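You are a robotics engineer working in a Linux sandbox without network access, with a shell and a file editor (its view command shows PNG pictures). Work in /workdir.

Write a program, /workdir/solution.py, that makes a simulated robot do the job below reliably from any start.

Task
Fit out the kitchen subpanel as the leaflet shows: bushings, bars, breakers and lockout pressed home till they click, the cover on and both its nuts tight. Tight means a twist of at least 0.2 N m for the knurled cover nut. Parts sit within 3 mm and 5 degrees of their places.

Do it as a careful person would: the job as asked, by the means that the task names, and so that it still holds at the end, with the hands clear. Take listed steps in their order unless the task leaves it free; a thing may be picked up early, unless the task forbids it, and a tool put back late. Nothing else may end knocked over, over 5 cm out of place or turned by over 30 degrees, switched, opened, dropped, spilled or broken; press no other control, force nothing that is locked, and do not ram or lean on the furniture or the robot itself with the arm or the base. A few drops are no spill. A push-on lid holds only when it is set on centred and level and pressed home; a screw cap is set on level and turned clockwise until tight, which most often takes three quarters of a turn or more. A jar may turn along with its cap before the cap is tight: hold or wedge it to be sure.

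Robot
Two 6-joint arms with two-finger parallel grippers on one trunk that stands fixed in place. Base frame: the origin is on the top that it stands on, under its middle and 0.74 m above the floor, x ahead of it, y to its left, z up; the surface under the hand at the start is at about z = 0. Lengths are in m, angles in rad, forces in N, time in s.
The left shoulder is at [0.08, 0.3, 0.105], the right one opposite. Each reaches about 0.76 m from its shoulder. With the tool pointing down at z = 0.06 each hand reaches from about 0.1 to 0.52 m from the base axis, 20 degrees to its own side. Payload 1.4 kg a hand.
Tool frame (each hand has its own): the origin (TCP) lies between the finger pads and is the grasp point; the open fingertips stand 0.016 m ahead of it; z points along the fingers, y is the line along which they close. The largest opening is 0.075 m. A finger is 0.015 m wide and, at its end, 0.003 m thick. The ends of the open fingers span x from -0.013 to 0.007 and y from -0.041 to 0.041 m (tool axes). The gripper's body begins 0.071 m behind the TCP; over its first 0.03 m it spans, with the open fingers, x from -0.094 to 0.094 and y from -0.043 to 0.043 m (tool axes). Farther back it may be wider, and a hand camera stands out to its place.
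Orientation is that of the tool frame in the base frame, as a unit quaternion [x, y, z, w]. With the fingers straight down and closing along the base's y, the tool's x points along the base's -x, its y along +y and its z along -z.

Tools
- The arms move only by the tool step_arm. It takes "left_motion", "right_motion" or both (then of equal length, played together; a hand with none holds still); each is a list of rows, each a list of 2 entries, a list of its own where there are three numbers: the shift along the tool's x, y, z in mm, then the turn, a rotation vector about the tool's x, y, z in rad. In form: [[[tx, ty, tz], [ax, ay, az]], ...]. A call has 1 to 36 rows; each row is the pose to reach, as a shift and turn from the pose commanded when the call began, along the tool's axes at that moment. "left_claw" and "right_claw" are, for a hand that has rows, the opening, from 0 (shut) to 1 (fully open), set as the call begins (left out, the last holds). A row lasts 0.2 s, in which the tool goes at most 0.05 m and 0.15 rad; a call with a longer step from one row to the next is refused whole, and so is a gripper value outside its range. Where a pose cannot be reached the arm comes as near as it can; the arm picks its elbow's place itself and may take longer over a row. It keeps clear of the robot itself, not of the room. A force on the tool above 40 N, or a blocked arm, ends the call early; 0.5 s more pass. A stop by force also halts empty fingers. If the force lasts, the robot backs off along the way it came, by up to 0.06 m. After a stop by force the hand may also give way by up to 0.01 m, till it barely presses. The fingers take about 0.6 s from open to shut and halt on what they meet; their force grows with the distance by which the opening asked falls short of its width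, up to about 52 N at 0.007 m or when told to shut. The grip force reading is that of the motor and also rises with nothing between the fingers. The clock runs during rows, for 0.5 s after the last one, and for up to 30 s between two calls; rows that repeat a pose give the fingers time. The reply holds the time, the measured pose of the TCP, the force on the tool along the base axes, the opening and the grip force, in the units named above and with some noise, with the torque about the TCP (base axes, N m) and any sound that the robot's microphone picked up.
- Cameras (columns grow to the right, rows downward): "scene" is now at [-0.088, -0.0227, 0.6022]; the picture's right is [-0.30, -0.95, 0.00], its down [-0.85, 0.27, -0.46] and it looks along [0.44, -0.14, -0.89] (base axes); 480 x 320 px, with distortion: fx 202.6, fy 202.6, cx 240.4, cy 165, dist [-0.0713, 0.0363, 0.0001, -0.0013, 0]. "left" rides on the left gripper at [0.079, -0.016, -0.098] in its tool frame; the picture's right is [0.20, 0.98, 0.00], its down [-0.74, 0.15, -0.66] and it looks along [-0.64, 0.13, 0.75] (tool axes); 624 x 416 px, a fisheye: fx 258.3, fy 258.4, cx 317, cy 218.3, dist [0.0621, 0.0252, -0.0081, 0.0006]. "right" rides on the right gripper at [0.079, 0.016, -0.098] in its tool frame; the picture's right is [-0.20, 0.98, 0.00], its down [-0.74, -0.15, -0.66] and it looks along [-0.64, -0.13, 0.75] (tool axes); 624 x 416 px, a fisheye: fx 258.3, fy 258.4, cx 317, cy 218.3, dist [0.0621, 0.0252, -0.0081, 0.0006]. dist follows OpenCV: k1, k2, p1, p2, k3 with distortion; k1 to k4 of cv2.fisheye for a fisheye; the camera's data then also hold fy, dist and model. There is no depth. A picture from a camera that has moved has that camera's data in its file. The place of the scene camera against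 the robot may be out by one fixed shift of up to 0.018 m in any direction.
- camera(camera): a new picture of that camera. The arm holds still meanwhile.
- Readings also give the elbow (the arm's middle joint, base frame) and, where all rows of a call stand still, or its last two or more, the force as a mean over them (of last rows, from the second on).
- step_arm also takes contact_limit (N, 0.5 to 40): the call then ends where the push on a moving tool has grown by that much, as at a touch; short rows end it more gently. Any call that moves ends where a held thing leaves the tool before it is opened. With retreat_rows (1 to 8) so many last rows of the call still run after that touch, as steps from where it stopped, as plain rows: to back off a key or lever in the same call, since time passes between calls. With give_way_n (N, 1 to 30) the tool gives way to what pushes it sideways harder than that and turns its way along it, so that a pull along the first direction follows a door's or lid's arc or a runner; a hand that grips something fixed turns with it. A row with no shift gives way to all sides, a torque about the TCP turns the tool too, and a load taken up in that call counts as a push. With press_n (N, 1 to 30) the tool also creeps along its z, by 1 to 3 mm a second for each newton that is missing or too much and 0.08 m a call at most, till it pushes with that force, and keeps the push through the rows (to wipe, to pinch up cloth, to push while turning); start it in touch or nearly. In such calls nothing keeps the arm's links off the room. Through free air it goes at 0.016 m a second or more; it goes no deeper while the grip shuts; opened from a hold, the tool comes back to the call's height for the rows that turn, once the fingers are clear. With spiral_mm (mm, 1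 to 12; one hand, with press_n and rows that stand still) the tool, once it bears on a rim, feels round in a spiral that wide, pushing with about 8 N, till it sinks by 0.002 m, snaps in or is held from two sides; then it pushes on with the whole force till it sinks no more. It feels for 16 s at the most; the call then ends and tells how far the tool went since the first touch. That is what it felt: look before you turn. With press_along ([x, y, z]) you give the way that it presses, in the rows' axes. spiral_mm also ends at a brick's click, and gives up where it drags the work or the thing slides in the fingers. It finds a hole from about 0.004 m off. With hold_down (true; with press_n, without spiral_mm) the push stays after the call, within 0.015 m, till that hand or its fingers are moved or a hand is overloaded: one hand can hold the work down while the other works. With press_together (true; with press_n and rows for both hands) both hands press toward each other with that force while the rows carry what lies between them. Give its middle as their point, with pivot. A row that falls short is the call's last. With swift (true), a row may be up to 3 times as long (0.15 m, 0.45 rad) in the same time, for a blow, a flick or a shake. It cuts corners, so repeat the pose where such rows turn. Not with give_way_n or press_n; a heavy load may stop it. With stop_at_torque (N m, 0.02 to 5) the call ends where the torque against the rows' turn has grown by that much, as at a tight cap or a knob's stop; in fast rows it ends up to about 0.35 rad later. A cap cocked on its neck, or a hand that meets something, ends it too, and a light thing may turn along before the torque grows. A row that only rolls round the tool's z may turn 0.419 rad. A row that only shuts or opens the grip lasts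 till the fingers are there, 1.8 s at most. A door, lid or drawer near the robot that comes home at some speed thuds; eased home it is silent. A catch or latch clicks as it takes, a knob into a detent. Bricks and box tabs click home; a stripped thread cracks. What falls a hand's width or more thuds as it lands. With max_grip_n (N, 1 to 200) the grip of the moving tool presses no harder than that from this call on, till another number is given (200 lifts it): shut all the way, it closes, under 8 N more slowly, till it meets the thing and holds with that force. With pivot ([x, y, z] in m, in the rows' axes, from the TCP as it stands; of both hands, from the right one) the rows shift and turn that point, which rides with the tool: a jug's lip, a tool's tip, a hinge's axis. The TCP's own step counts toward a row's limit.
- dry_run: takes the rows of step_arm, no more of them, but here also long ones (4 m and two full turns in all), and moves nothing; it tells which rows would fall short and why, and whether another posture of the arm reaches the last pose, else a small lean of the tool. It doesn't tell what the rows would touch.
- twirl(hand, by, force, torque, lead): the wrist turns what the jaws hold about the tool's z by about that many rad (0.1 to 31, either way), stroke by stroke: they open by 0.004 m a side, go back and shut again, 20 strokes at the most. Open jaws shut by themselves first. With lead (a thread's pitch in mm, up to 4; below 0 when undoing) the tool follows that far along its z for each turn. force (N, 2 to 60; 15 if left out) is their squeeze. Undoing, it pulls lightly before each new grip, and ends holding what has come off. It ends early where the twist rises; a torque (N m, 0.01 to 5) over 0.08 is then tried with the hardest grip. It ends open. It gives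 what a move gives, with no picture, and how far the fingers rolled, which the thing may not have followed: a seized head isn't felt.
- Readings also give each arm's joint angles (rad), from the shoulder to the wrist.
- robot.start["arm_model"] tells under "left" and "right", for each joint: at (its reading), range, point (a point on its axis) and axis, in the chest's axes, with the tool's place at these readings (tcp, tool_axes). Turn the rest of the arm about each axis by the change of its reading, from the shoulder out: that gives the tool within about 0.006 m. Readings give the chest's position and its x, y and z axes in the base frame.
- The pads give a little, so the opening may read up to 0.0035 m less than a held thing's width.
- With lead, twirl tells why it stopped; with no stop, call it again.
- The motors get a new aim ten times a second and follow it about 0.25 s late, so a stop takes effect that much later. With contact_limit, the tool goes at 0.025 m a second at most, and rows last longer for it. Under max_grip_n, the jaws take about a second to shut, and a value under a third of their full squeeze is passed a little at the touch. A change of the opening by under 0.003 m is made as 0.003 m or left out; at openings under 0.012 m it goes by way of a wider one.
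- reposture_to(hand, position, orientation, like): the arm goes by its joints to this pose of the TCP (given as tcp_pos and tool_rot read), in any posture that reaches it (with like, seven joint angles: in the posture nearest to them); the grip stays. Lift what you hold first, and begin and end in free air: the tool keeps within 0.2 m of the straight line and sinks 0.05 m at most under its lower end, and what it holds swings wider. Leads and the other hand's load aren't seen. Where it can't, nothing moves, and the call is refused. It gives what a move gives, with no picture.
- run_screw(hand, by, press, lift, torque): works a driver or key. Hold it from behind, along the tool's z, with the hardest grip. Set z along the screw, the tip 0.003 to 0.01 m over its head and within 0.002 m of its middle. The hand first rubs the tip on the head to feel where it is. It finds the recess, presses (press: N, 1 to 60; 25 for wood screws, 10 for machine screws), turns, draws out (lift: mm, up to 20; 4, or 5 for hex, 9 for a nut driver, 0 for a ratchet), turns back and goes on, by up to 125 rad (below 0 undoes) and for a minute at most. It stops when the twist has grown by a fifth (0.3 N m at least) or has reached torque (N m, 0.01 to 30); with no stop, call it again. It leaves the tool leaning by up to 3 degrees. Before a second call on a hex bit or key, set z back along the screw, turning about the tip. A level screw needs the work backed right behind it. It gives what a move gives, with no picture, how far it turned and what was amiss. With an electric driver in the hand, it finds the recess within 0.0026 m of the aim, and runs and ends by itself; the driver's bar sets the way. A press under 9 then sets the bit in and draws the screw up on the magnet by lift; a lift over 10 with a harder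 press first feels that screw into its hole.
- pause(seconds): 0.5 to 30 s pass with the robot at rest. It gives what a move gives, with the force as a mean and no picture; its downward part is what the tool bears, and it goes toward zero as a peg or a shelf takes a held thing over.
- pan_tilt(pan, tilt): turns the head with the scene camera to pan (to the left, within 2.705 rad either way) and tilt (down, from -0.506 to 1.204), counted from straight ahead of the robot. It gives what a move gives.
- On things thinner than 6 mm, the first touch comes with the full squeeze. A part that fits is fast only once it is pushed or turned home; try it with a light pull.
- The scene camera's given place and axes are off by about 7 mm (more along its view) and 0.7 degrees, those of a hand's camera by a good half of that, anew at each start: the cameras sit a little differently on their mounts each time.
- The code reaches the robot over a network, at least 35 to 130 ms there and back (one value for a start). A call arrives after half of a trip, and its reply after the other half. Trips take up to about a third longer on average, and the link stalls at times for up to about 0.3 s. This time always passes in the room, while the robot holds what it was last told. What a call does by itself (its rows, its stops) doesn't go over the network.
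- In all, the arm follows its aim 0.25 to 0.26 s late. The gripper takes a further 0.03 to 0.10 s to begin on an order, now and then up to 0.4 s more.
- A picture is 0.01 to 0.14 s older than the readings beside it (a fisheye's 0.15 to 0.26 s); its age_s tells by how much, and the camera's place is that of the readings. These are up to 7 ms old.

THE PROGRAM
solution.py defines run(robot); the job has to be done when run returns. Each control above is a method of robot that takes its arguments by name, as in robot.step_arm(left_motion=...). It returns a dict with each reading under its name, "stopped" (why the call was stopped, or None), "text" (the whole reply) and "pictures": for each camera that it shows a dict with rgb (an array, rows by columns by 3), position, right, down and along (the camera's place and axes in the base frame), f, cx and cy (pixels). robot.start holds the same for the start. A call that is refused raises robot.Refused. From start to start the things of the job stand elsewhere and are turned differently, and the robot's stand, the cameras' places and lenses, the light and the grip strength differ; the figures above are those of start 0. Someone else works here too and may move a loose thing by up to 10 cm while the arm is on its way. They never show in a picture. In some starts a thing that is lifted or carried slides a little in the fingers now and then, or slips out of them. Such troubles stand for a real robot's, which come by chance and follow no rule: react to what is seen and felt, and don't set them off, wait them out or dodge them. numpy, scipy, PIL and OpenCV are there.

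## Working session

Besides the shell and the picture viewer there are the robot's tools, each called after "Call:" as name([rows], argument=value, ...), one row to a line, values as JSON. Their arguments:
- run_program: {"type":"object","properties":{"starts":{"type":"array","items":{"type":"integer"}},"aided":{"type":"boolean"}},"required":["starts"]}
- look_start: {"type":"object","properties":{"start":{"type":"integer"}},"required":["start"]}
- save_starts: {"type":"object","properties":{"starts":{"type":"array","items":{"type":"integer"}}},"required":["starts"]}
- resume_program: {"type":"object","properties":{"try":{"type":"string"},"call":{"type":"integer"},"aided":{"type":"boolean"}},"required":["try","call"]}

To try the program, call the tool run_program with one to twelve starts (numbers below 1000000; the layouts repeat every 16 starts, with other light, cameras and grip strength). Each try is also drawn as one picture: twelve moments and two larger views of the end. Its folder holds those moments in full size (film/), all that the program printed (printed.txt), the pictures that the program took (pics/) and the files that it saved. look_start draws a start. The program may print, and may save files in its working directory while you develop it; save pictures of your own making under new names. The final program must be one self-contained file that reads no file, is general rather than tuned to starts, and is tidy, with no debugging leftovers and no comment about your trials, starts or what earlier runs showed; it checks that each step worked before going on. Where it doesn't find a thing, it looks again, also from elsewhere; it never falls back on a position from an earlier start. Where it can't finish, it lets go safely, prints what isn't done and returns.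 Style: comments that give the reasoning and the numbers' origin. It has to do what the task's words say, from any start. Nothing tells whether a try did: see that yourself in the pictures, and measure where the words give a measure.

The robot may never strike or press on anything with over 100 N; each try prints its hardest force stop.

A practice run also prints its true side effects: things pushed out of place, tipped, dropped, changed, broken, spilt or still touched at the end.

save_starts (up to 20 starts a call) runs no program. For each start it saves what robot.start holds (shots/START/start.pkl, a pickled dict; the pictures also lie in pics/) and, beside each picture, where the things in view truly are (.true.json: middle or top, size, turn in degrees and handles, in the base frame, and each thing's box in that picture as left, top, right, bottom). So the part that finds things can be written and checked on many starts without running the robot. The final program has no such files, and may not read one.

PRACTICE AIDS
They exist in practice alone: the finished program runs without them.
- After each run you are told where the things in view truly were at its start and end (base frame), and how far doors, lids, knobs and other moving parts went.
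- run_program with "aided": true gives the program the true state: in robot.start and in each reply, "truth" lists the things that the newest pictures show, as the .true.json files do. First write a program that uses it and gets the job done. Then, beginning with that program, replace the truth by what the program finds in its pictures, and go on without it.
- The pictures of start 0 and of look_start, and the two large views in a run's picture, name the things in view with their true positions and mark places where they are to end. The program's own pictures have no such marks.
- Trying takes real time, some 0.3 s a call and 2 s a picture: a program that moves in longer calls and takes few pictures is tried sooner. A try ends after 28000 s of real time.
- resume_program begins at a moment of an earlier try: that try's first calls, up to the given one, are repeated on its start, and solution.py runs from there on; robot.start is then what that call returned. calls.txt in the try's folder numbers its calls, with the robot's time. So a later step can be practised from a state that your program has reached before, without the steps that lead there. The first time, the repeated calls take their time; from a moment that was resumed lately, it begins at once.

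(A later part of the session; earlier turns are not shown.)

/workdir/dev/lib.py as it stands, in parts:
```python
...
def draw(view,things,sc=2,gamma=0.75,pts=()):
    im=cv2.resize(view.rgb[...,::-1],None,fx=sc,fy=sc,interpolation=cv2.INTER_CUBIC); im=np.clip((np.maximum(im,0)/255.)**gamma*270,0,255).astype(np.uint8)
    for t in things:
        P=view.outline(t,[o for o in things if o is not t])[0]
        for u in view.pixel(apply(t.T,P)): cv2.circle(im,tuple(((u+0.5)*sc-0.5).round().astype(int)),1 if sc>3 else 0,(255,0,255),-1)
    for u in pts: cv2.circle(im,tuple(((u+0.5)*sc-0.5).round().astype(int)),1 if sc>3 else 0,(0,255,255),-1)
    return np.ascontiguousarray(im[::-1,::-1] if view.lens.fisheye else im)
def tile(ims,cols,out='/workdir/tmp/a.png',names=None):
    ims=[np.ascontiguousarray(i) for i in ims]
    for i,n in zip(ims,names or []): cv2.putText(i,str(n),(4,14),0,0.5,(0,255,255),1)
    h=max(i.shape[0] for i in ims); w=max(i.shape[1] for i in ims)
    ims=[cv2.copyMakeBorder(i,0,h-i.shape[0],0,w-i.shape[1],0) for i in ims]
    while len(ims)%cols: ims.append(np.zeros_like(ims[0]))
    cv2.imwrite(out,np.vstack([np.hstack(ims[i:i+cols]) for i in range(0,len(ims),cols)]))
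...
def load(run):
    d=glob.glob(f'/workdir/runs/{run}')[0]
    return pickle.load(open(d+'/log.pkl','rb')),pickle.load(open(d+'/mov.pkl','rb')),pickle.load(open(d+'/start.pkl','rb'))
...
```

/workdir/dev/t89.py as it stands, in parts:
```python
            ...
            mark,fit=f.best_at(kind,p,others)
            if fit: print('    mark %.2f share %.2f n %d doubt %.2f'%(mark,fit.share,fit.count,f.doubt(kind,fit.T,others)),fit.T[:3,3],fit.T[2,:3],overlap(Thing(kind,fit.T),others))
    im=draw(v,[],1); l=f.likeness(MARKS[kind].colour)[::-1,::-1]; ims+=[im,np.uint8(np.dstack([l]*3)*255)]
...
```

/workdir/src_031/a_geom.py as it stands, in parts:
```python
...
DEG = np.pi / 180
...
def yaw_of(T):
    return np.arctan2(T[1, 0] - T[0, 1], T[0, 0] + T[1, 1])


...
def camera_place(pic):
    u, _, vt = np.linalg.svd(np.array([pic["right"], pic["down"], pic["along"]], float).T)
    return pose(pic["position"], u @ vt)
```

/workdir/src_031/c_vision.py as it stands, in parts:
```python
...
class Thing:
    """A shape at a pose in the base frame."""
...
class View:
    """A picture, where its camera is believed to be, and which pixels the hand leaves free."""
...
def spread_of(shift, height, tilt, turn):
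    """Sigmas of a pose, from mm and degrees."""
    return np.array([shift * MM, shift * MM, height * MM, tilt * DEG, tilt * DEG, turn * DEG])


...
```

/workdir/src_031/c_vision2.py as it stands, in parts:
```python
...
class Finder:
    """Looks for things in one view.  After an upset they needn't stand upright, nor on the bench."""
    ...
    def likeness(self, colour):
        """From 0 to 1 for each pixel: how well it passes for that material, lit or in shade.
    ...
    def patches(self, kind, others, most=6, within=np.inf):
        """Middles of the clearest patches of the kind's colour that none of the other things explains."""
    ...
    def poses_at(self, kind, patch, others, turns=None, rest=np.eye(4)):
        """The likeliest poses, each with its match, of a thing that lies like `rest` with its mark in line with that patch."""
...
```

Call:
run_program(starts=[222,223,224,225,226,227,228,229,230,231,232,233])

```text
start 222: the program ran to its end; ended at 1433 s after 794 calls; force stops 0; side effects: none; picture: runs/031_start222/film.png
truly, at the start (base frame, m): subpanel cover middle [0.331, 0.175, 0.015], turned -102.0 degrees; cable bushing middle [0.151, -0.306, 0.011], turned -120.0 degrees; cable bushing middle [0.292, -0.385, 0.011], turned -117.0 degrees; cable bushing middle [0.19, -0.494, 0.011], turned -109.0 degrees; cable bushing middle [0.243, -0.551, 0.011], turned -110.0 degrees; white neutral bar middle [0.486, 0.052, 0.011], turned -91.0 degrees; green ground bar middle [0.539, 0.159, 0.011], turned -125.0 degrees; wide main breaker middle [0.47, -0.326, 0.034], turned -88.0 degrees; yellow topped breaker middle [0.317, -0.531, 0.034], turned -84.0 degrees; blue topped breaker middle [0.378, -0.411, 0.034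], turned -104.0 degrees; white topped breaker middle [0.447, -0.598, 0.034], turned -103.0 degrees; yellow topped breaker middle [0.439, -0.496, 0.034], turned -76.0 degrees; yellow topped breaker middle [0.35, -0.606, 0.034], turned -117.0 degrees; blue topped breaker middle [0.341, -0.465, 0.034], turned -96.0 degrees; knurled cover nut middle [0.619, 0.015, 0.007], turned -67.0 degrees; knurled cover nut middle [0.531, 0.04, 0.007], turned -117.0 degrees
truly, at the end (base frame, m): subpanel cover middle [0.329, -0.2, 0.077], turned -90.0 degrees; wide main breaker middle [0.375, -0.116, 0.054], turned -90.0 degrees; yellow topped breaker middle [0.375, -0.27, 0.054], turned -90.0 degrees; blue topped breaker middle [0.375, -0.186, 0.054], turned -90.0 degrees; white topped breaker middle [0.375, -0.214, 0.054], turned -90.0 degrees; yellow topped breaker middle [0.375, -0.242, 0.054], turned -90.0 degrees; yellow topped breaker middle [0.375, -0.158, 0.054], turned -90.0 degrees; blue topped breaker middle [0.375, -0.298, 0.054], turned -90.0 degrees; knurled cover nut middle [0.3, -0.319, 0.072], turned 119.0 degrees; knurled cover nut middle [0.3, -0.081, 0.072], turned -90.0 degrees; handle lockout middle [0.365, -0.116, 0.086], turned 90.0 degrees

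start 223: the program ran to its end; ended at 1660 s after 839 calls; force stops 0; side effects: none; picture: runs/031_start223/film.png
truly, at the start (base frame, m): subpanel cover middle [0.318, 0.161, 0.015], turned -78.0 degrees; cable bushing middle [0.143, -0.36, 0.011], turned -103.0 degrees; cable bushing middle [0.153, -0.461, 0.011], turned -69.0 degrees; cable bushing middle [0.233, -0.448, 0.011], turned -88.0 degrees; cable bushing middle [0.223, -0.611, 0.011], turned -104.0 degrees; white neutral bar middle [0.525, 0.014, 0.011], turned -116.0 degrees; green ground bar middle [0.475, 0.071, 0.011], turned -92.0 degrees; wide main breaker middle [0.428, -0.409, 0.034], turned -70.0 degrees; yellow topped breaker middle [0.334, -0.532, 0.034], turned -82.0 degrees; blue topped breaker middle [0.311, -0.395, 0.034], turned -99.0 degrees; white topped breaker middle [0.502, -0.579, 0.034], turned -94.0 degrees; yellow topped breaker middle [0.452, -0.532, 0.034], turned -89.0 degrees; yellow topped breaker middle [0.338, -0.636, 0.034], turned -72.0 degrees; blue topped breaker middle [0.323, -0.478, 0.034], turned -91.0 degrees; knurled cover nut middle [0.443, -0.093, 0.007], turned -86.0 degrees; knurled cover nut middle [0.602, 0.071, 0.007], turned -116.0 degrees
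truly, at the end (base frame, m): subpanel cover middle [0.33, -0.2, 0.077], turned -90.0 degrees; wide main breaker middle [0.375, -0.116, 0.054], turned -90.0 degrees; yellow topped breaker middle [0.375, -0.158, 0.054], turned -90.0 degrees; blue topped breaker middle [0.375, -0.186, 0.054], turned -90.0 degrees; white topped breaker middle [0.375, -0.214, 0.054], turned -90.0 degrees; yellow topped breaker middle [0.375, -0.27, 0.054], turned -90.0 degrees; yellow topped breaker middle [0.375, -0.242, 0.054], turned -90.0 degrees; blue topped breaker middle [0.375, -0.298, 0.054], turned -90.0 degrees; knurled cover nut middle [0.3, -0.319, 0.072], turned 145.0 degrees; knurled cover nut middle [0.3, -0.081, 0.072], turned -73.0 degrees; handle lockout middle [0.365, -0.116, 0.086], turned 90.0 degrees

start 224: the program ran to its end; ended at 1447 s after 802 calls; force stops 0; side effects: none; picture: runs/031_start224/film.png
truly, at the start (base frame, m): subpanel cover middle [0.284, 0.178, 0.015], turned -111.0 degrees; cable bushing middle [0.182, -0.287, 0.011], turned -65.0 degrees; cable bushing middle [0.152, -0.374, 0.011], turned -94.0 degrees; cable bushing middle [0.175, -0.453, 0.011], turned -76.0 degrees; cable bushing middle [0.244, -0.588, 0.011], turned -120.0 degrees; white neutral bar middle [0.464, 0.069, 0.011], turned -77.0 degrees; green ground bar middle [0.568, 0.144, 0.011], turned -119.0 degrees; wide main breaker middle [0.425, -0.367, 0.034], turned -106.0 degrees; yellow topped breaker middle [0.326, -0.487, 0.034], turned -91.0 degrees; blue topped breaker middle [0.315, -0.335, 0.034], turned -105.0 degrees; white topped breaker middle [0.501, -0.511, 0.034], turned -99.0 degrees; yellow topped breaker middle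 [0.453, -0.45, 0.034], turned -99.0 degrees; yellow topped breaker middle [0.432, -0.569, 0.034], turned -78.0 degrees; blue topped breaker middle [0.314, -0.416, 0.034], turned -86.0 degrees; knurled cover nut middle [0.58, 0.051, 0.007], turned -98.0 degrees; knurled cover nut middle [0.652, 0.069, 0.007], turned -125.0 degrees
truly, at the end (base frame, m): subpanel cover middle [0.33, -0.149, 0.077], turned -90.0 degrees; wide main breaker middle [0.375, -0.066, 0.054], turned -90.0 degrees; yellow topped breaker middle [0.375, -0.192, 0.054], turned -90.0 degrees; blue topped breaker middle [0.375, -0.136, 0.054], turned -90.0 degrees; white topped breaker middle [0.375, -0.164, 0.054], turned -90.0 degrees; yellow topped breaker middle [0.375, -0.108, 0.054], turned -90.0 degrees; yellow topped breaker middle [0.375, -0.22, 0.054], turned -90.0 degrees; blue topped breaker middle [0.375, -0.248, 0.054], turned -89.0 degrees; knurled cover nut middle [0.3, -0.269, 0.072], turned 149.0 degrees; knurled cover nut middle [0.3, -0.031, 0.072], turned 95.0 degrees; handle lockout middle [0.365, -0.066, 0.086], turned 90.0 degrees

start 225: the program ran to its end; ended at 1621 s after 959 calls; force stops 0; side effects: none; picture: runs/031_start225/film.png
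truly, at the start (base frame, m): subpanel cover middle [0.309, 0.168, 0.015], turned -99.0 degrees; cable bushing middle [0.132, -0.349, 0.011], turned -78.0 degrees; cable bushing middle [0.258, -0.471, 0.011], turned -60.0 degrees; cable bushing middle [0.174, -0.457, 0.011], turned -54.0 degrees; cable bushing middle [0.147, -0.527, 0.011], turned -93.0 degrees; white neutral bar middle [0.551, 0.0, 0.011], turned -91.0 degrees; green ground bar middle [0.516, 0.121, 0.011], turned -68.0 degrees; wide main breaker middle [0.429, -0.396, 0.034], turned -102.0 degrees; yellow topped breaker middle [0.31, -0.532, 0.034], turned -92.0 degrees; blue topped breaker middle [0.32, -0.402, 0.034], turned -79.0 degrees; white topped breaker middle [0.428, -0.597, 0.034], turned -86.0 degrees; yellow topped breaker middle [0.437, -0.485, 0.034], turned -92.0 degrees; yellow topped breaker middle [0.331, -0.624, 0.034], turned -77.0 degrees; blue topped breaker middle [0.344, -0.474, 0.034], turned -97.0 degrees; knurled cover nut middle [0.591, 0.021, 0.007], turned -58.0 degrees; knurled cover nut middle [0.58, 0.113, 0.007], turned -110.0 degrees
truly, at the end (base frame, m): subpanel cover middle [0.329, -0.2, 0.077], turned -90.0 degrees; wide main breaker middle [0.375, -0.116, 0.054], turned -90.0 degrees; yellow topped breaker middle [0.375, -0.242, 0.054], turned -90.0 degrees; blue topped breaker middle [0.375, -0.298, 0.054], turned -90.0 degrees; white topped breaker middle [0.375, -0.214, 0.054], turned -90.0 degrees; yellow topped breaker middle [0.375, -0.158, 0.054], turned -90.0 degrees; yellow topped breaker middle [0.375, -0.27, 0.054], turned -90.0 degrees; blue topped breaker middle [0.375, -0.186, 0.054], turned -90.0 degrees; knurled cover nut middle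 [0.3, -0.319, 0.072], turned -62.0 degrees; knurled cover nut middle [0.3, -0.081, 0.072], turned 110.0 degrees; handle lockout middle [0.365, -0.116, 0.086], turned 90.0 degrees

start 226: the program ran to its end; ended at 1542 s after 901 calls; force stops 0; side effects: none; picture: runs/031_start226/film.png
truly, at the start (base frame, m): subpanel cover middle [0.315, 0.158, 0.015], turned -81.0 degrees; cable bushing middle [0.197, -0.277, 0.011], turned -120.0 degrees; cable bushing middle [0.182, -0.394, 0.011], turned -117.0 degrees; cable bushing middle [0.221, -0.474, 0.011], turned -79.0 degrees; cable bushing middle [0.15, -0.52, 0.011], turned -103.0 degrees; white neutral bar middle [0.498, 0.04, 0.011], turned -95.0 degrees; green ground bar middle [0.554, 0.035, 0.011], turned -121.0 degrees; wide main breaker middle [0.425, -0.422, 0.034], turned -105.0 degrees; yellow topped breaker middle [0.343, -0.551, 0.034], turned -90.0 degrees; blue topped breaker middle [0.32, -0.422, 0.034], turned -100.0 degrees; white topped breaker middle [0.46, -0.59, 0.034], turned -117.0 degrees; yellow topped breaker middle [0.487, -0.496, 0.034], turned -104.0 degrees; yellow topped breaker middle [0.358, -0.624, 0.034], turned -91.0 degrees; blue topped breaker middle [0.343, -0.492, 0.034], turned -100.0 degrees; knurled cover nut middle [0.474, -0.07, 0.007], turned -80.0 degrees; knurled cover nut middle [0.582, 0.106, 0.007], turned -76.0 degrees
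truly, at the end (base frame, m): subpanel cover middle [0.33, -0.201, 0.077], turned -90.0 degrees; wide main breaker middle [0.375, -0.116, 0.054], turned -90.0 degrees; yellow topped breaker middle [0.375, -0.158, 0.054], turned -89.0 degrees; blue topped breaker middle [0.375, -0.186, 0.054], turned -90.0 degrees; white topped breaker middle [0.375, -0.214, 0.054], turned -90.0 degrees; yellow topped breaker middle [0.375, -0.27, 0.054], turned -90.0 degrees; yellow topped breaker middle [0.375, -0.242, 0.054], turned -90.0 degrees; blue topped breaker middle [0.375, -0.298, 0.054], turned -90.0 degrees; knurled cover nut middle [0.3, -0.081, 0.072], turned -10.0 degrees; knurled cover nut middle [0.3, -0.319, 0.072], turned -164.0 degrees; handle lockout middle [0.365, -0.116, 0.086], turned 90.0 degrees

start 227: the program ran to its end; ended at 1609 s after 918 calls; force stops 2, the hardest at 42 N; side effects: none; picture: runs/031_start227/film.png
truly, at the start (base frame, m): subpanel cover middle [0.279, 0.16, 0.015], turned -79.0 degrees; cable bushing middle [0.199, -0.358, 0.011], turned -83.0 degrees; cable bushing middle [0.172, -0.46, 0.011], turned -80.0 degrees; cable bushing middle [0.241, -0.462, 0.011], turned -70.0 degrees; cable bushing middle [0.17, -0.535, 0.011], turned -72.0 degrees; white neutral bar middle [0.456, -0.031, 0.011], turned -124.0 degrees; green ground bar middle [0.46, 0.202, 0.011], turned -90.0 degrees; wide main breaker middle [0.471, -0.376, 0.034], turned -97.0 degrees; yellow topped breaker middle [0.323, -0.524, 0.034], turned -87.0 degrees; blue topped breaker middle [0.351, -0.394, 0.034], turned -115.0 degrees; white topped breaker middle [0.418, -0.603, 0.034], turned -129.0 degrees; yellow topped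 breaker middle [0.476, -0.479, 0.034], turned -66.0 degrees; yellow topped breaker middle [0.322, -0.596, 0.034], turned -89.0 degrees; blue topped breaker middle [0.338, -0.449, 0.034], turned -91.0 degrees; knurled cover nut middle [0.554, 0.054, 0.007], turned -120.0 degrees; knurled cover nut middle [0.649, 0.005, 0.007], turned -60.0 degrees
truly, at the end (base frame, m): subpanel cover middle [0.33, -0.2, 0.077], turned -90.0 degrees; cable bushing middle [0.262, -0.11, 0.018], turned -54.0 degrees; wide main breaker middle [0.375, -0.116, 0.054], turned -90.0 degrees; yellow topped breaker middle [0.375, -0.158, 0.054], turned -90.0 degrees; blue topped breaker middle [0.375, -0.186, 0.054], turned -89.0 degrees; white topped breaker middle [0.375, -0.214, 0.054], turned -90.0 degrees; yellow topped breaker middle [0.375, -0.27, 0.054], turned -90.0 degrees; yellow topped breaker middle [0.375, -0.242, 0.054], turned -90.0 degrees; blue topped breaker middle [0.375, -0.298, 0.054], turned -90.0 degrees; knurled cover nut middle [0.3, -0.081, 0.072], turned -177.0 degrees; knurled cover nut middle [0.3, -0.319, 0.072], turned 135.0 degrees; handle lockout middle [0.365, -0.116, 0.086], turned -89.0 degrees

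start 228: the program ran to its end; ended at 1444 s after 794 calls; force stops 0; side effects: none; picture: runs/031_start228/film.png
truly, at the start (base frame, m): subpanel cover middle [0.322, 0.167, 0.015], turned -79.0 degrees; cable bushing middle [0.264, -0.354, 0.011], turned -123.0 degrees; cable bushing middle [0.198, -0.455, 0.011], turned -104.0 degrees; cable bushing middle [0.138, -0.484, 0.011], turned -109.0 degrees; cable bushing middle [0.115, -0.579, 0.011], turned -109.0 degrees; white neutral bar middle [0.568, -0.056, 0.011], turned -92.0 degrees; green ground bar middle [0.55, 0.124, 0.011], turned -116.0 degrees; wide main breaker middle [0.429, -0.431, 0.034], turned -101.0 degrees; yellow topped breaker middle [0.323, -0.54, 0.034], turned -94.0 degrees; blue topped breaker middle [0.32, -0.414, 0.034], turned -83.0 degrees; white topped breaker middle [0.427, -0.581, 0.034], turned -110.0 degrees; yellow topped breaker middle [0.426, -0.517, 0.034], turned -101.0 degrees; yellow topped breaker middle [0.327, -0.596, 0.034], turned -86.0 degrees; blue topped breaker middle [0.314, -0.484, 0.034], turned -69.0 degrees; knurled cover nut middle [0.6, 0.038, 0.007], turned -62.0 degrees; knurled cover nut middle [0.675, 0.028, 0.007], turned -54.0 degrees
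truly, at the end (base frame, m): subpanel cover middle [0.33, -0.201, 0.077], turned -90.0 degrees; wide main breaker middle [0.375, -0.116, 0.054], turned -90.0 degrees; yellow topped breaker middle [0.375, -0.242, 0.054], turned -90.0 degrees; blue topped breaker middle [0.375, -0.186, 0.054], turned -90.0 degrees; white topped breaker middle [0.375, -0.214, 0.054], turned -90.0 degrees; yellow topped breaker middle [0.375, -0.158, 0.054], turned -90.0 degrees; yellow topped breaker middle [0.375, -0.27, 0.054], turned -90.0 degrees; blue topped breaker middle [0.375, -0.298, 0.054], turned -90.0 degrees; knurled cover nut middle [0.3, -0.081, 0.072], turned -10.0 degrees; knurled cover nut middle [0.3, -0.319, 0.072], turned -95.0 degrees; handle lockout middle [0.365, -0.116, 0.086], turned -89.0 degrees

start 229: the program ran to its end; ended at 1521 s after 896 calls; force stops 0; side effects: none; picture: runs/031_start229/film.png
truly, at the start (base frame, m): subpanel cover middle [0.28, 0.171, 0.015], turned -75.0 degrees; cable bushing middle [0.219, -0.399, 0.011], turned -111.0 degrees; cable bushing middle [0.23, -0.47, 0.011], turned -58.0 degrees; cable bushing middle [0.153, -0.475, 0.011], turned -101.0 degrees; cable bushing middle [0.251, -0.619, 0.011], turned -96.0 degrees; white neutral bar middle [0.537, 0.033, 0.011], turned -79.0 degrees; green ground bar middle [0.553, 0.131, 0.011], turned -83.0 degrees; wide main breaker middle [0.421, -0.405, 0.034], turned -101.0 degrees; yellow topped breaker middle [0.311, -0.535, 0.034], turned -98.0 degrees; blue topped breaker middle [0.314, -0.417, 0.034], turned -92.0 degrees; white topped breaker middle [0.473, -0.602, 0.034], turned -65.0 degrees; yellow topped breaker middle [0.431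, -0.519, 0.034], turned -80.0 degrees; yellow topped breaker middle [0.374, -0.63, 0.034], turned -108.0 degrees; blue topped breaker middle [0.335, -0.485, 0.034], turned -95.0 degrees; knurled cover nut middle [0.448, 0.11, 0.007], turned -95.0 degrees; knurled cover nut middle [0.664, 0.026, 0.007], turned -89.0 degrees
truly, at the end (base frame, m): subpanel cover middle [0.33, -0.2, 0.077], turned -90.0 degrees; wide main breaker middle [0.375, -0.116, 0.054], turned -90.0 degrees; yellow topped breaker middle [0.375, -0.158, 0.054], turned -90.0 degrees; blue topped breaker middle [0.375, -0.186, 0.054], turned -89.0 degrees; white topped breaker middle [0.375, -0.214, 0.054], turned -90.0 degrees; yellow topped breaker middle [0.375, -0.242, 0.054], turned -90.0 degrees; yellow topped breaker middle [0.375, -0.27, 0.054], turned -90.0 degrees; blue topped breaker middle [0.375, -0.298, 0.054], turned -90.0 degrees; knurled cover nut middle [0.3, -0.081, 0.072], turned -116.0 degrees; knurled cover nut middle [0.3, -0.319, 0.072], turned 89.0 degrees; handle lockout middle [0.365, -0.116, 0.086], turned 90.0 degrees

start 230: the program ran to its end; ended at 1262 s after 732 calls; force stops 0; side effects: none; picture: runs/031_start230/film.png
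truly, at the start (base frame, m): subpanel cover middle [0.214, -0.046, 0.015], turned -114.0 degrees; cable bushing middle [0.225, -0.486, 0.011], turned -91.0 degrees; cable bushing middle [0.181, -0.55, 0.011], turned -91.0 degrees; cable bushing middle [0.144, -0.624, 0.011], turned -125.0 degrees; cable bushing middle [0.222, -0.72, 0.011], turned -72.0 degrees; white neutral bar middle [0.537, -0.105, 0.011], turned -87.0 degrees; green ground bar middle [0.424, 0.114, 0.011], turned -73.0 degrees; wide main breaker middle [0.425, -0.501, 0.034], turned -102.0 degrees; yellow topped breaker middle [0.327, -0.629, 0.034], turned -87.0 degrees; blue topped breaker middle [0.321, -0.517, 0.034], turned -89.0 degrees; white topped breaker middle [0.423, -0.717, 0.034], turned -101.0 degrees; yellow topped breaker middle [0.424, -0.614, 0.034], turned -97.0 degrees; yellow topped breaker middle [0.316, -0.683, 0.034], turned -91.0 degrees; blue topped breaker middle [0.332, -0.567, 0.034], turned -88.0 degrees; knurled cover nut middle [0.456, -0.164, 0.007], turned -78.0 degrees; knurled cover nut middle [0.596, -0.024, 0.007], turned -129.0 degrees
truly, at the end (base frame, m): subpanel cover middle [0.329, -0.301, 0.077], turned -90.0 degrees; green ground bar middle [0.3, -0.352, 0.031], turned 90.0 degrees; wide main breaker middle [0.375, -0.216, 0.054], turned -90.0 degrees; yellow topped breaker middle [0.375, -0.258, 0.054], turned -90.0 degrees; blue topped breaker middle [0.375, -0.286, 0.054], turned -90.0 degrees; white topped breaker middle [0.375, -0.314, 0.054], turned -90.0 degrees; yellow topped breaker middle [0.375, -0.37, 0.054], turned -90.0 degrees; yellow topped breaker middle [0.375, -0.342, 0.054], turned -90.0 degrees; blue topped breaker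 middle [0.375, -0.398, 0.054], turned -90.0 degrees; knurled cover nut middle [0.3, -0.181, 0.072], turned -42.0 degrees; knurled cover nut middle [0.3, -0.419, 0.072], turned -107.0 degrees; handle lockout middle [0.365, -0.216, 0.086], turned 90.0 degrees

start 231: the program ran to its end; ended at 1679 s after 895 calls; force stops 0; side effects: none; picture: runs/031_start231/film.png
truly, at the start (base frame, m): subpanel cover middle [0.287, 0.161, 0.015], turned -79.0 degrees; cable bushing middle [0.187, -0.324, 0.011], turned -74.0 degrees; cable bushing middle [0.144, -0.463, 0.011], turned -127.0 degrees; cable bushing middle [0.209, -0.536, 0.011], turned -109.0 degrees; cable bushing middle [0.146, -0.598, 0.011], turned -80.0 degrees; white neutral bar middle [0.459, 0.027, 0.011], turned -112.0 degrees; green ground bar middle [0.537, 0.121, 0.011], turned -69.0 degrees; wide main breaker middle [0.453, -0.392, 0.034], turned -79.0 degrees; yellow topped breaker middle [0.336, -0.531, 0.034], turned -101.0 degrees; blue topped breaker middle [0.328, -0.377, 0.034], turned -58.0 degrees; white topped breaker middle [0.455, -0.598, 0.034], turned -87.0 degrees; yellow topped breaker middle [0.47, -0.458, 0.034], turned -87.0 degrees; yellow topped breaker middle [0.433, -0.53, 0.034], turned -83.0 degrees; blue topped breaker middle [0.376, -0.47, 0.034], turned -95.0 degrees; knurled cover nut middle [0.595, -0.028, 0.007], turned -122.0 degrees; knurled cover nut middle [0.572, 0.05, 0.007], turned -102.0 degrees
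truly, at the end (base frame, m): subpanel cover middle [0.33, -0.201, 0.077], turned -90.0 degrees; wide main breaker middle [0.375, -0.116, 0.054], turned -90.0 degrees; yellow topped breaker middle [0.375, -0.158, 0.054], turned -90.0 degrees; blue topped breaker middle [0.375, -0.298, 0.054], turned -90.0 degrees; white topped breaker middle [0.375, -0.214, 0.054], turned -90.0 degrees; yellow topped breaker middle [0.375, -0.27, 0.054], turned -90.0 degrees; yellow topped breaker middle [0.375, -0.242, 0.054], turned -90.0 degrees; blue topped breaker middle [0.375, -0.186, 0.054], turned -90.0 degrees; knurled cover nut middle [0.3, -0.081, 0.072], turned -80.0 degrees; knurled cover nut middle [0.3, -0.319, 0.072], turned 103.0 degrees; handle lockout middle [0.365, -0.116, 0.086], turned 90.0 degrees

start 232: the program ran to its end; ended at 1826 s after 998 calls; force stops 2, the hardest at 42 N; side effects: none; picture: runs/031_start232/film.png
truly, at the start (base frame, m): subpanel cover middle [0.274, 0.17, 0.015], turned -100.0 degrees; cable bushing middle [0.333, -0.38, 0.011], turned -69.0 degrees; cable bushing middle [0.166, -0.358, 0.011], turned -105.0 degrees; cable bushing middle [0.238, -0.46, 0.011], turned -80.0 degrees; cable bushing middle [0.209, -0.567, 0.011], turned -98.0 degrees; white neutral bar middle [0.511, 0.04, 0.011], turned -89.0 degrees; green ground bar middle [0.565, 0.031, 0.011], turned -120.0 degrees; wide main breaker middle [0.428, -0.432, 0.034], turned -84.0 degrees; yellow topped breaker middle [0.323, -0.527, 0.034], turned -86.0 degrees; blue topped breaker middle [0.334, -0.427, 0.034], turned -91.0 degrees; white topped breaker middle [0.457, -0.56, 0.034], turned -81.0 degrees; yellow topped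 breaker middle [0.53, -0.509, 0.034], turned -95.0 degrees; yellow topped breaker middle [0.337, -0.639, 0.034], turned -105.0 degrees; blue topped breaker middle [0.319, -0.472, 0.034], turned -89.0 degrees; knurled cover nut middle [0.506, -0.057, 0.007], turned -76.0 degrees; knurled cover nut middle [0.599, 0.125, 0.007], turned -76.0 degrees
truly, at the end (base frame, m): subpanel cover middle [0.329, -0.2, 0.077], turned -90.0 degrees; wide main breaker middle [0.375, -0.116, 0.054], turned -90.0 degrees; yellow topped breaker middle [0.375, -0.242, 0.054], turned -90.0 degrees; blue topped breaker middle [0.375, -0.186, 0.054], turned -90.0 degrees; white topped breaker middle [0.375, -0.214, 0.054], turned -90.0 degrees; yellow topped breaker middle [0.375, -0.27, 0.054], turned -89.0 degrees; yellow topped breaker middle [0.375, -0.158, 0.054], turned -90.0 degrees; blue topped breaker middle [0.375, -0.298, 0.054], turned -90.0 degrees; knurled cover nut middle [0.3, -0.081, 0.072], turned 62.0 degrees; knurled cover nut middle [0.3, -0.319, 0.072], turned -121.0 degrees; handle lockout middle [0.365, -0.116, 0.086], turned -90.0 degrees

start 233: the program ran to its end; ended at 13 s after 12 calls; force stops 0; side effects: none; picture: runs/031_start233/film.png
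truly, at the start (base frame, m): subpanel cover middle [0.282, 0.168, 0.015], turned -119.0 degrees; cable bushing middle [0.329, -0.364, 0.011], turned -82.0 degrees; cable bushing middle [0.235, -0.474, 0.011], turned -65.0 degrees; cable bushing middle [0.161, -0.448, 0.011], turned -118.0 degrees; cable bushing middle [0.191, -0.571, 0.011], turned -114.0 degrees; white neutral bar middle [0.481, -0.044, 0.011], turned -67.0 degrees; green ground bar middle [0.538, 0.146, 0.011], turned -114.0 degrees; wide main breaker middle [0.441, -0.404, 0.034], turned -52.0 degrees; yellow topped breaker middle [0.31, -0.525, 0.034], turned -104.0 degrees; blue topped breaker middle [0.323, -0.424, 0.034], turned -88.0 degrees; white topped breaker middle [0.421, -0.584, 0.034], turned -61.0 degrees; yellow topped breaker middle [0.426, -0.502, 0.034], turned -84.0 degrees; yellow topped breaker middle [0.309, -0.596, 0.034], turned -91.0 degrees; blue topped breaker middle [0.191, -0.342, 0.034], turned -68.0 degrees; knurled cover nut middle [0.547, 0.022, 0.007], turned -66.0 degrees; knurled cover nut middle [0.606, 0.035, 0.007], turned -64.0 degrees
truly, at the end (base frame, m): subpanel cover middle [0.282, 0.168, 0.015], turned -119.0 degrees; cable bushing middle [0.329, -0.364, 0.011], turned -82.0 degrees; cable bushing middle [0.235, -0.474, 0.011], turned -65.0 degrees; cable bushing middle [0.161, -0.448, 0.011], turned -118.0 degrees; cable bushing middle [0.191, -0.571, 0.011], turned -114.0 degrees; white neutral bar middle [0.481, -0.044, 0.011], turned -67.0 degrees; green ground bar middle [0.538, 0.146, 0.011], turned -114.0 degrees; wide main breaker middle [0.441, -0.404, 0.034], turned -52.0 degrees; yellow topped breaker middle [0.31, -0.525, 0.034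], turned -104.0 degrees; blue topped breaker middle [0.323, -0.424, 0.034], turned -88.0 degrees; white topped breaker middle [0.421, -0.584, 0.034], turned -61.0 degrees; yellow topped breaker middle [0.426, -0.502, 0.034], turned -84.0 degrees; yellow topped breaker middle [0.309, -0.596, 0.034], turned -91.0 degrees; blue topped breaker middle [0.191, -0.342, 0.034], turned -68.0 degrees; knurled cover nut middle [0.547, 0.022, 0.007], turned -66.0 degrees; knurled cover nut middle [0.606, 0.035, 0.007], turned -64.0 degrees
```

```bash
cd /workdir/dev; cat ../runs/031_start233/dev.txt | cut -c1-200; N=14 python sum.py 031 2>&1 | grep -v "set down at\|SLID\|note .*left the tool" | cut -c1-170; ls ../runs/031_start233 ../runs/031_start233/pics
```

```text
[0s p0 m0] GAVE UP the box isn't to be seen
[0s p0 m0] Traceback (most recent call last):
  File "solution.py", line 2632, in run
    job.finish(stp)
    ~~~~~~~~~~^^^^^
  File "solution.py", line 2538, in finish
    return self.go(self.out, self.parked(self.out))
                             ~~~~~~~~~~~^^^^^^^^^^
  File "solution.py", line 1797, in parked
    return tucked(arm, np.r_[PARKED_SWING[arm.side], np.zeros(5)])
                                          ^^^^^^^^
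AttributeError: 'NoneType' object has no attribute 'side'

## 031_start222
<16 lockout> [1433s p124 m670] FINISHED 17
## 031_start223
<4 neutral> [354s p47 m131] TROUBLE the neutral isn't where it was
   [580s p70 m229] DONE ground in place 0
<15 nut> [1215s p123 m565] aside [0.114 0.103 0.007] [0.112 0.106 0.002]
   [1244s p125 m568] TROUBLE no nut is within reach
   [1287s p129 m572] aside [0.113 0.112 0.006] [0.113 0.108 0. ]
   [1316s p131 m574] TROUBLE no nut is within reach
   [1364s p135 m578] aside [0.113 0.112 0.005] [0.113 0.108 0. ]
   [1409s p138 m588] raked [ 2.5 74.6 -0.1] [ 5.3 -3.4 5.8]
<16 lockout> [1660s p151 m688] FINISHED 17
## 031_start224
<16 lockout> [1447s p125 m677] FINISHED 17
## 031_start225
<3 bushing> [305s p33 m107] raked [ 6.2 -41.1 -11. ] [-2.2 3.8 5. ]
<4 neutral> [409s p48 m163] lowered (0.0, 3.5) [-1.4 2.8 8.3 -0.3 -0. 0.1] [-1.7 -1.3 -0.8]
   [416s p50 m169] lowered (-0.0, -3.5) [-1.4 -4.4 9.5 -0. 0. -0.2] [-2.3 -0.4 0.6]
   [422s p52 m175] lowered (-1.8, 0.0) [-1.5 1.3 8.5 0.6 -0.2 -0. ] [-1. 0.4 1.5]
   [430s p54 m182] lowered (1.8, -0.0) [ 1.1 0.2 6.8 -2.7 -0.1 -0.1] [-0.8 -0.5 0.9]
   [438s p56 m188] lowered (1.8, 2.5) [0.9 1.2 6.4 0.5 0.4 0.7] [-3.1 -1. 2.2]
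   [447s p58 m196] lowered (-0.0, -7.0) [ 0.4 -8. 7.7 -1.8 -0.6 0.1] [-2.4 -1.4 -0.3]
   [456s p60 m204] lowered (-1.8, 3.5) [-4.1 5.4 9.4 0.4 -0.1 -0.5] [-1.1 -0.4 1.2]
   [463s p62 m210] lowered (1.8, -3.5) [ 0.1 -3.5 6.8 -1.5 -0.1 0.4] [-3.4 -2.4 0.9]
<6 main> [644s p90 m319] UNSEEN main
   [649s p91 m320] TROUBLE the main isn't where it was
<16 lockout> [1606s p159 m793] lowered (-0.0, 2.2) [-0.1 -2.9 0.9 0. 0.4 0. ] [-3.2 -2.2 -1. ]
   [1621s p160 m799] FINISHED 17
## 031_start226
   [427s p51 m167] lowered (0.0, 2.5) [-0.7 7. 4.9 2.5 -0.3 0.3] [-2.5 -0.6 0.4]
   [434s p53 m172] lowered (0.0, 0.0) [-0.5 3.2 5.3 1.5 0.3 0.2] [ 3.3 -1.1 2. ]
   [443s p55 m181] lowered (-1.8, 0.0) [-1.1 1.7 5.8 1.5 -0. 0.1] [-3.4 -1.7 -1.2]
   [453s p57 m190] lowered (1.8, -0.0) [ 0. 0.6 5.6 -0.1 0.7 0.2] [ 0.1 -1. -1.4]
   [463s p59 m199] lowered (0.1, 7.0) [-0.7 9.6 5.1 1.2 0.1 0.2] [-3. -0.7 -0.7]
   [471s p61 m205] lowered (-0.1, -7.0) [-0.9 -4.4 5.6 0.9 0.2 0.2] [ 3. -1.3 0. ]
<13 cover> [978s p118 m505] lowered (0.0, 2.2) [ 0.2 2.3 14.4 -0.1 0. 0.2] [-2.9 -2. -0.9]
   [988s p119 m514] lowered (-0.0, -2.2) [ 0.1 -1.2 -0.8 0.4 0.1 0.1] [-5.5 -2. -0.9]
   [1094s p130 m568] lowered (1.5, 1.6) [ 1.4 -0.9 5.5 0. 0.1 -0. ] [-0.3 -0.1 0.5]
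<15 nut> [1248s p133 m616] TROUBLE the nut isn't where it was
<16 lockout> [1542s p150 m751] FINISHED 17
## 031_start227
<8 blue> [602s p69 m283] lowered (2.2, 0.0) [-0.5 -0.8 1.6 -0.2 0.2 0.1] [-4.3 -1. -2.3]
<10 yellow> [710s p79 m349] note right stopped in row 4: the force on the tool passed its limit at 42 N ['heard: snap', 'stopped in row 4: the force on 
<14 nut> [891s p98 m456] TROUBLE the fingers missed the nut
   [945s p106 m482] TROUBLE the nut isn't where it was
   [958s p109 m486] note left stopped in row 7 (left hand): the force on the tool passed its limit at 40 N ['stopped in row 7 (left hand): the 
   [960s p109 m487] TROUBLE the left arm was stopped: stopped in row 7 (left hand): the force on the tool passed its limit at 40 N
<16 lockout> [1536s p138 m718] lowered (0.0, 2.2) [ 0.1 -1.1 11.6 0.1 0.2 -0.1] [3.3 3.2 3.5]
   [1545s p139 m726] lowered (-0.0, -2.2) [ 0.8 1.8 11.4 0.2 -0.1 0.3] [-5.6 -3.3 -1.7]
   [1552s p140 m731] lowered (-1.8, 0.0) [ 2.1 1.4 11.5 0.4 0.6 0.1] [-2.9 -1.6 -0.1]
   [1561s p141 m739] lowered (1.8, -0.0) [-2.4 1.2 11.5 0.3 0.5 0.3] [-1.1 -0.4 -0.3]
   [1570s p142 m747] lowered (0.0, 4.4) [ 0.3 -4.1 11.7 0.3 0.5 0.4] [-0.8 -1.4 -1. ]
   [1577s p143 m752] lowered (-0.0, -4.4) [ 0.7 4.8 11.8 -0.3 -0.1 -0.4] [-1.8 -0.5 -0.6]
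   [1586s p144 m760] lowered (-1.8, 2.2) [ 1.3 -1.1 11.8 -0. 0. 0.1] [-0.4 -0.4 1.4]
   [1595s p145 m766] lowered (1.8, -2.2) [-1.3 2.7 1.9 -0.1 -0. -0. ] [-3.6 -1.9 -0.9]
   [1609s p146 m772] FINISHED 17
## 031_start228
<15 nut> [1141s p115 m523] raked [-43.4 50.4 0.6] [ 5.3 -3.4 6.5]
<16 lockout> [1444s p132 m662] FINISHED 17
## 031_start229
<0 bushing> [146s p21 m49] lowered (1.9, -1.1) [ 0.6 -1. 0.5 0.6 -0.1 -0.2] [-1.7 -2.1 1.5]
   [584s p67 m292] TROUBLE the blue has slipped out
<9 white> [664s p76 m340] TROUBLE the fingers missed the white
<15 nut> [1225s p123 m620] raked [-46.2 48.4 0.8] [ 4.6 -2.8 5.1]
<16 lockout> [1521s p140 m756] FINISHED 17
## 031_start230
<14 nut> [810s p92 m432] lowered (1.9, 1.1) [ 2.2 0.2 4.9 -0.1 -0.1 0.2] [4.4 1.8 4.3]
   [1027s p101 m514] TROUBLE the nut has slipped out
<16 lockout> [1262s p114 m618] FINISHED 17
## 031_start231
<4 neutral> [323s p35 m118] TROUBLE the neutral isn't where it was
   [816s p86 m381] TROUBLE the blue has slipped out
   [1046s p111 m485] TROUBLE the nut has slipped out
<16 lockout> [1679s p148 m747] FINISHED 17
## 031_start232
<4 neutral> [411s p55 m135] UNSEEN neutral
   [419s p56 m136] TROUBLE the neutral isn't where it was
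   [526s p66 m171] note right stopped in row 4: the force on the tool passed its limit at 42 N ['stopped in row 4: the force on the tool passed
   [543s p67 m181] on top [0.5 0.9 6.1] [ 0.2 -1.3 0.8]
   [552s p67 m187] note right stopped in row 3: the force on the tool passed its limit at 42 N ['stopped in row 3: the force on the tool passed
   [558s p68 m191] TROUBLE the neutral isn't home
   [656s p78 m220] TROUBLE the neutral has slipped out
   [1076s p130 m460] TROUBLE the yellow has slipped out
   [1319s p156 m593] TROUBLE the nut has slipped out
<16 lockout> [1826s p179 m819] FINISHED 17
## 031_start233
   [0s p0 m0] GAVE UP the box isn't to be seen
   [0s p0 m0] Traceback (most recent call last):
    File "solution.py", line 2632, in run
    File "solution.py", line 2538, in finish
    File "solution.py", line 1797, in parked
   AttributeError: 'NoneType' object has no attribute 'side'
../runs/031_start233:
calls.txt
dev.txt
film
film.png
log.pkl
mov.pkl
pics
printed.txt
solution.py
start.pkl

../runs/031_start233/pics:
000_left.json
000_left.png
000_right.json
000_right.png
000_scene.json
000_scene.png
002_scene.json
002_scene.png
004_scene.json
004_scene.png
006_scene.json
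006_scene.png
008_scene.json
008_scene.png
010_scene.json
010_scene.png
012_scene.json
012_scene.png
```

```bash
cd /workdir/dev; cat > t95.py <<'EOF'
from lib import *
def pic_of(path):
    d=json.load(open(path+'.json')); d['rgb']=cv2.imread(path+'.png')[...,::-1].copy(); return d
ims=[]
for n in sys.argv[2:]:
    pic=pic_of(f'/workdir/runs/{sys.argv[1]}/pics/{n}_scene'); v=View(pic,camera_place(pic)); f=Finder(v)
    P=f.patches('box',[],3); print(n,'patches',np.round(P,3).tolist())
    g=sorted([g for p in P for g in f.poses_at('box',p,[],np.arange(-42,43,6)*DEG)],key=lambda g:-g[0])
    for m,T in g[:3]:
        fit=v.fit(Thing('box',T),[],spread_of(15,2,0.7,5),(4,3,2,2)); print('   match %.2f'%m,T[:2,3],round(yaw_of(T)/DEG),'share %.2f n %d'%(fit.share,fit.count),fit.T[:3,3])
    ims+=[draw(v,[],1.25,1),cv2.resize(np.uint8(np.dstack([f.likeness('green'),f.likeness('wood'),f.likeness('grey')])*255),None,fx=1.25,fy=1.25)]
tile(ims,2)
EOF
python t95.py 031_start233 000 002
```

```text
000 patches [[0.5, 0.132, 0.022]]
   match -0.16 [0.542 0.178] 0 share 0.14 n 757 [ 0.536  0.18  -0.   ]
   match -0.17 [0.561 0.173] -24 share 0.13 n 730 [ 0.56   0.168 -0.   ]
   match -0.19 [0.53  0.186] 24 share 0.13 n 755 [ 0.532  0.187 -0.   ]
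002 patches [[0.32, -0.552, 0.022]]
   match -0.27 [ 0.362 -0.506] 0 share 0.16 n 753 [ 0.363 -0.508  0.   ]
   match -0.27 [ 0.344 -0.522] 30 share 0.17 n 835 [ 0.345 -0.52   0.   ]
   match -0.27 [ 0.393 -0.498] -36 share 0.21 n 712 [ 0.386 -0.489 -0.   ]
```

View /workdir/tmp/a.png

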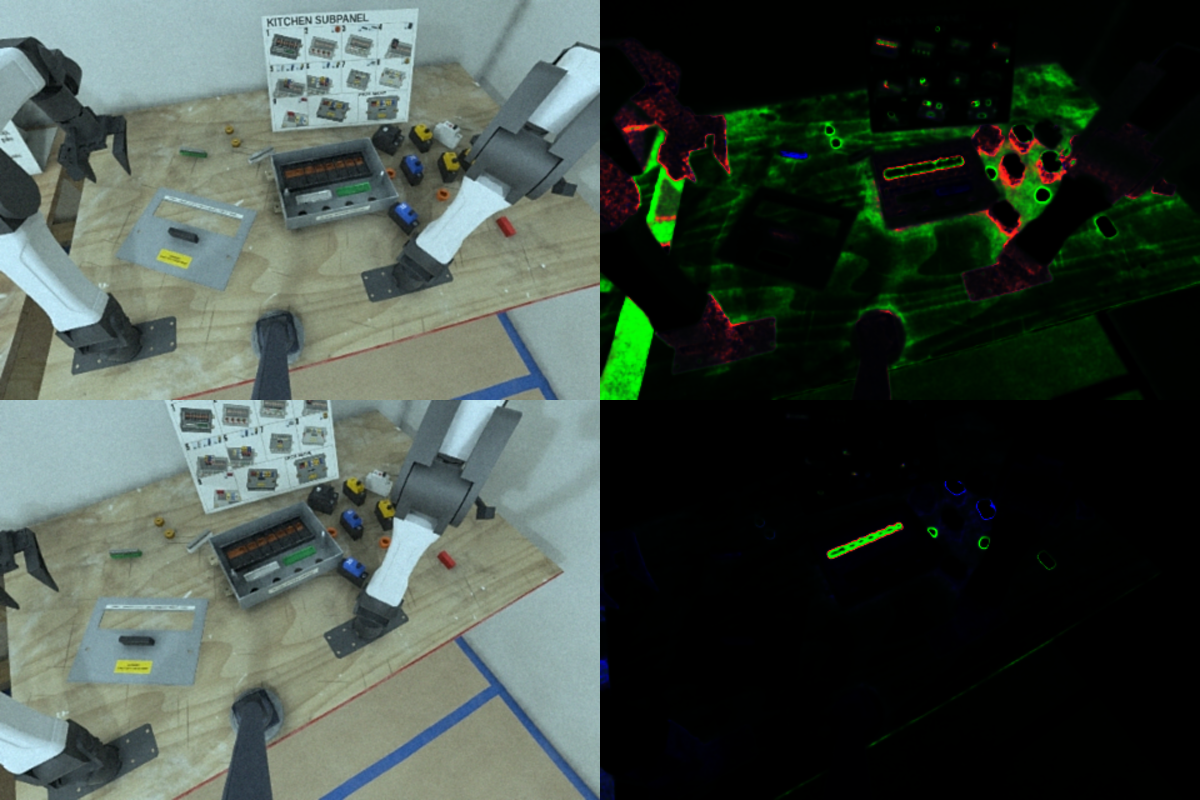

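```bash
cd /workdir; ls; wc -l src/*.py; ls dev | head -150 | tr '\n' ' '
```

```text
__pycache__
dev
pics
runs
shots
solution.py
src
src_013
src_019
src_025
src_026
src_028
src_031
start0
tmp
   162 src/a_geom.py
   199 src/b_shapes.py
   212 src/c_vision.py
   322 src/c_vision2.py
   216 src/d_body.py
   213 src/e_arm.py
   123 src/f_route.py
   129 src/g_grasp.py
    86 src/g_tipped.py
   105 src/h_world.py
   138 src/i_job.py
   651 src/j_job.py
  2556 total
ba.py ba2.py base0.py base1.py build.sh cam.py devlog.py e1.py e10.py e11.py e12.py e13.py e14.py e2.py e3.py e4.py e5.py e6.py e7.py e8.py e9.py ed.py exp.sh final.sh fitfinger.py fitgeo.py fitgeo2.py geo.py header.txt kin.py lib.py low.py mk3.py mkck.py mklay.py mkset.py mkset2.py mv.py res.sh sfm.py shapes_dev.py show.py sum.py sum.sh t1.py t10.py t11.py t12.py t13.py t14.py t15.py t16.py t17.py t18.py t19.py t2.py t20.py t21.py t22.py t23.py t24.py t25.py t26.py t3.py t30.py t31.py t32.py t33.py t34.py t35.py t36.py t37.py t38.py t39.py t4.py t40.py t41.py t42.py t43.py t44.py t45.py t46.py t47.py t5.py t50.py t51.py t52.py t53.py t54.py t55.py t56.py t57.py t58.py t59.py t6.py t60.py t61.py t62.py t63.py t64.py t65.py t66.py t67.py t68.py t69.py t7.py t70.py t71.py t72.py t73.py t74.py t75.py t76.py t77.py t78.py t79.py t8.py t80.py t81.py t82.py t83.py t84.py t85.py t86.py t87.py t88.py t89.py t9.py t90.py t90s.py t91.py t92.py t93.py t94.py t95.py tile.py 
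```

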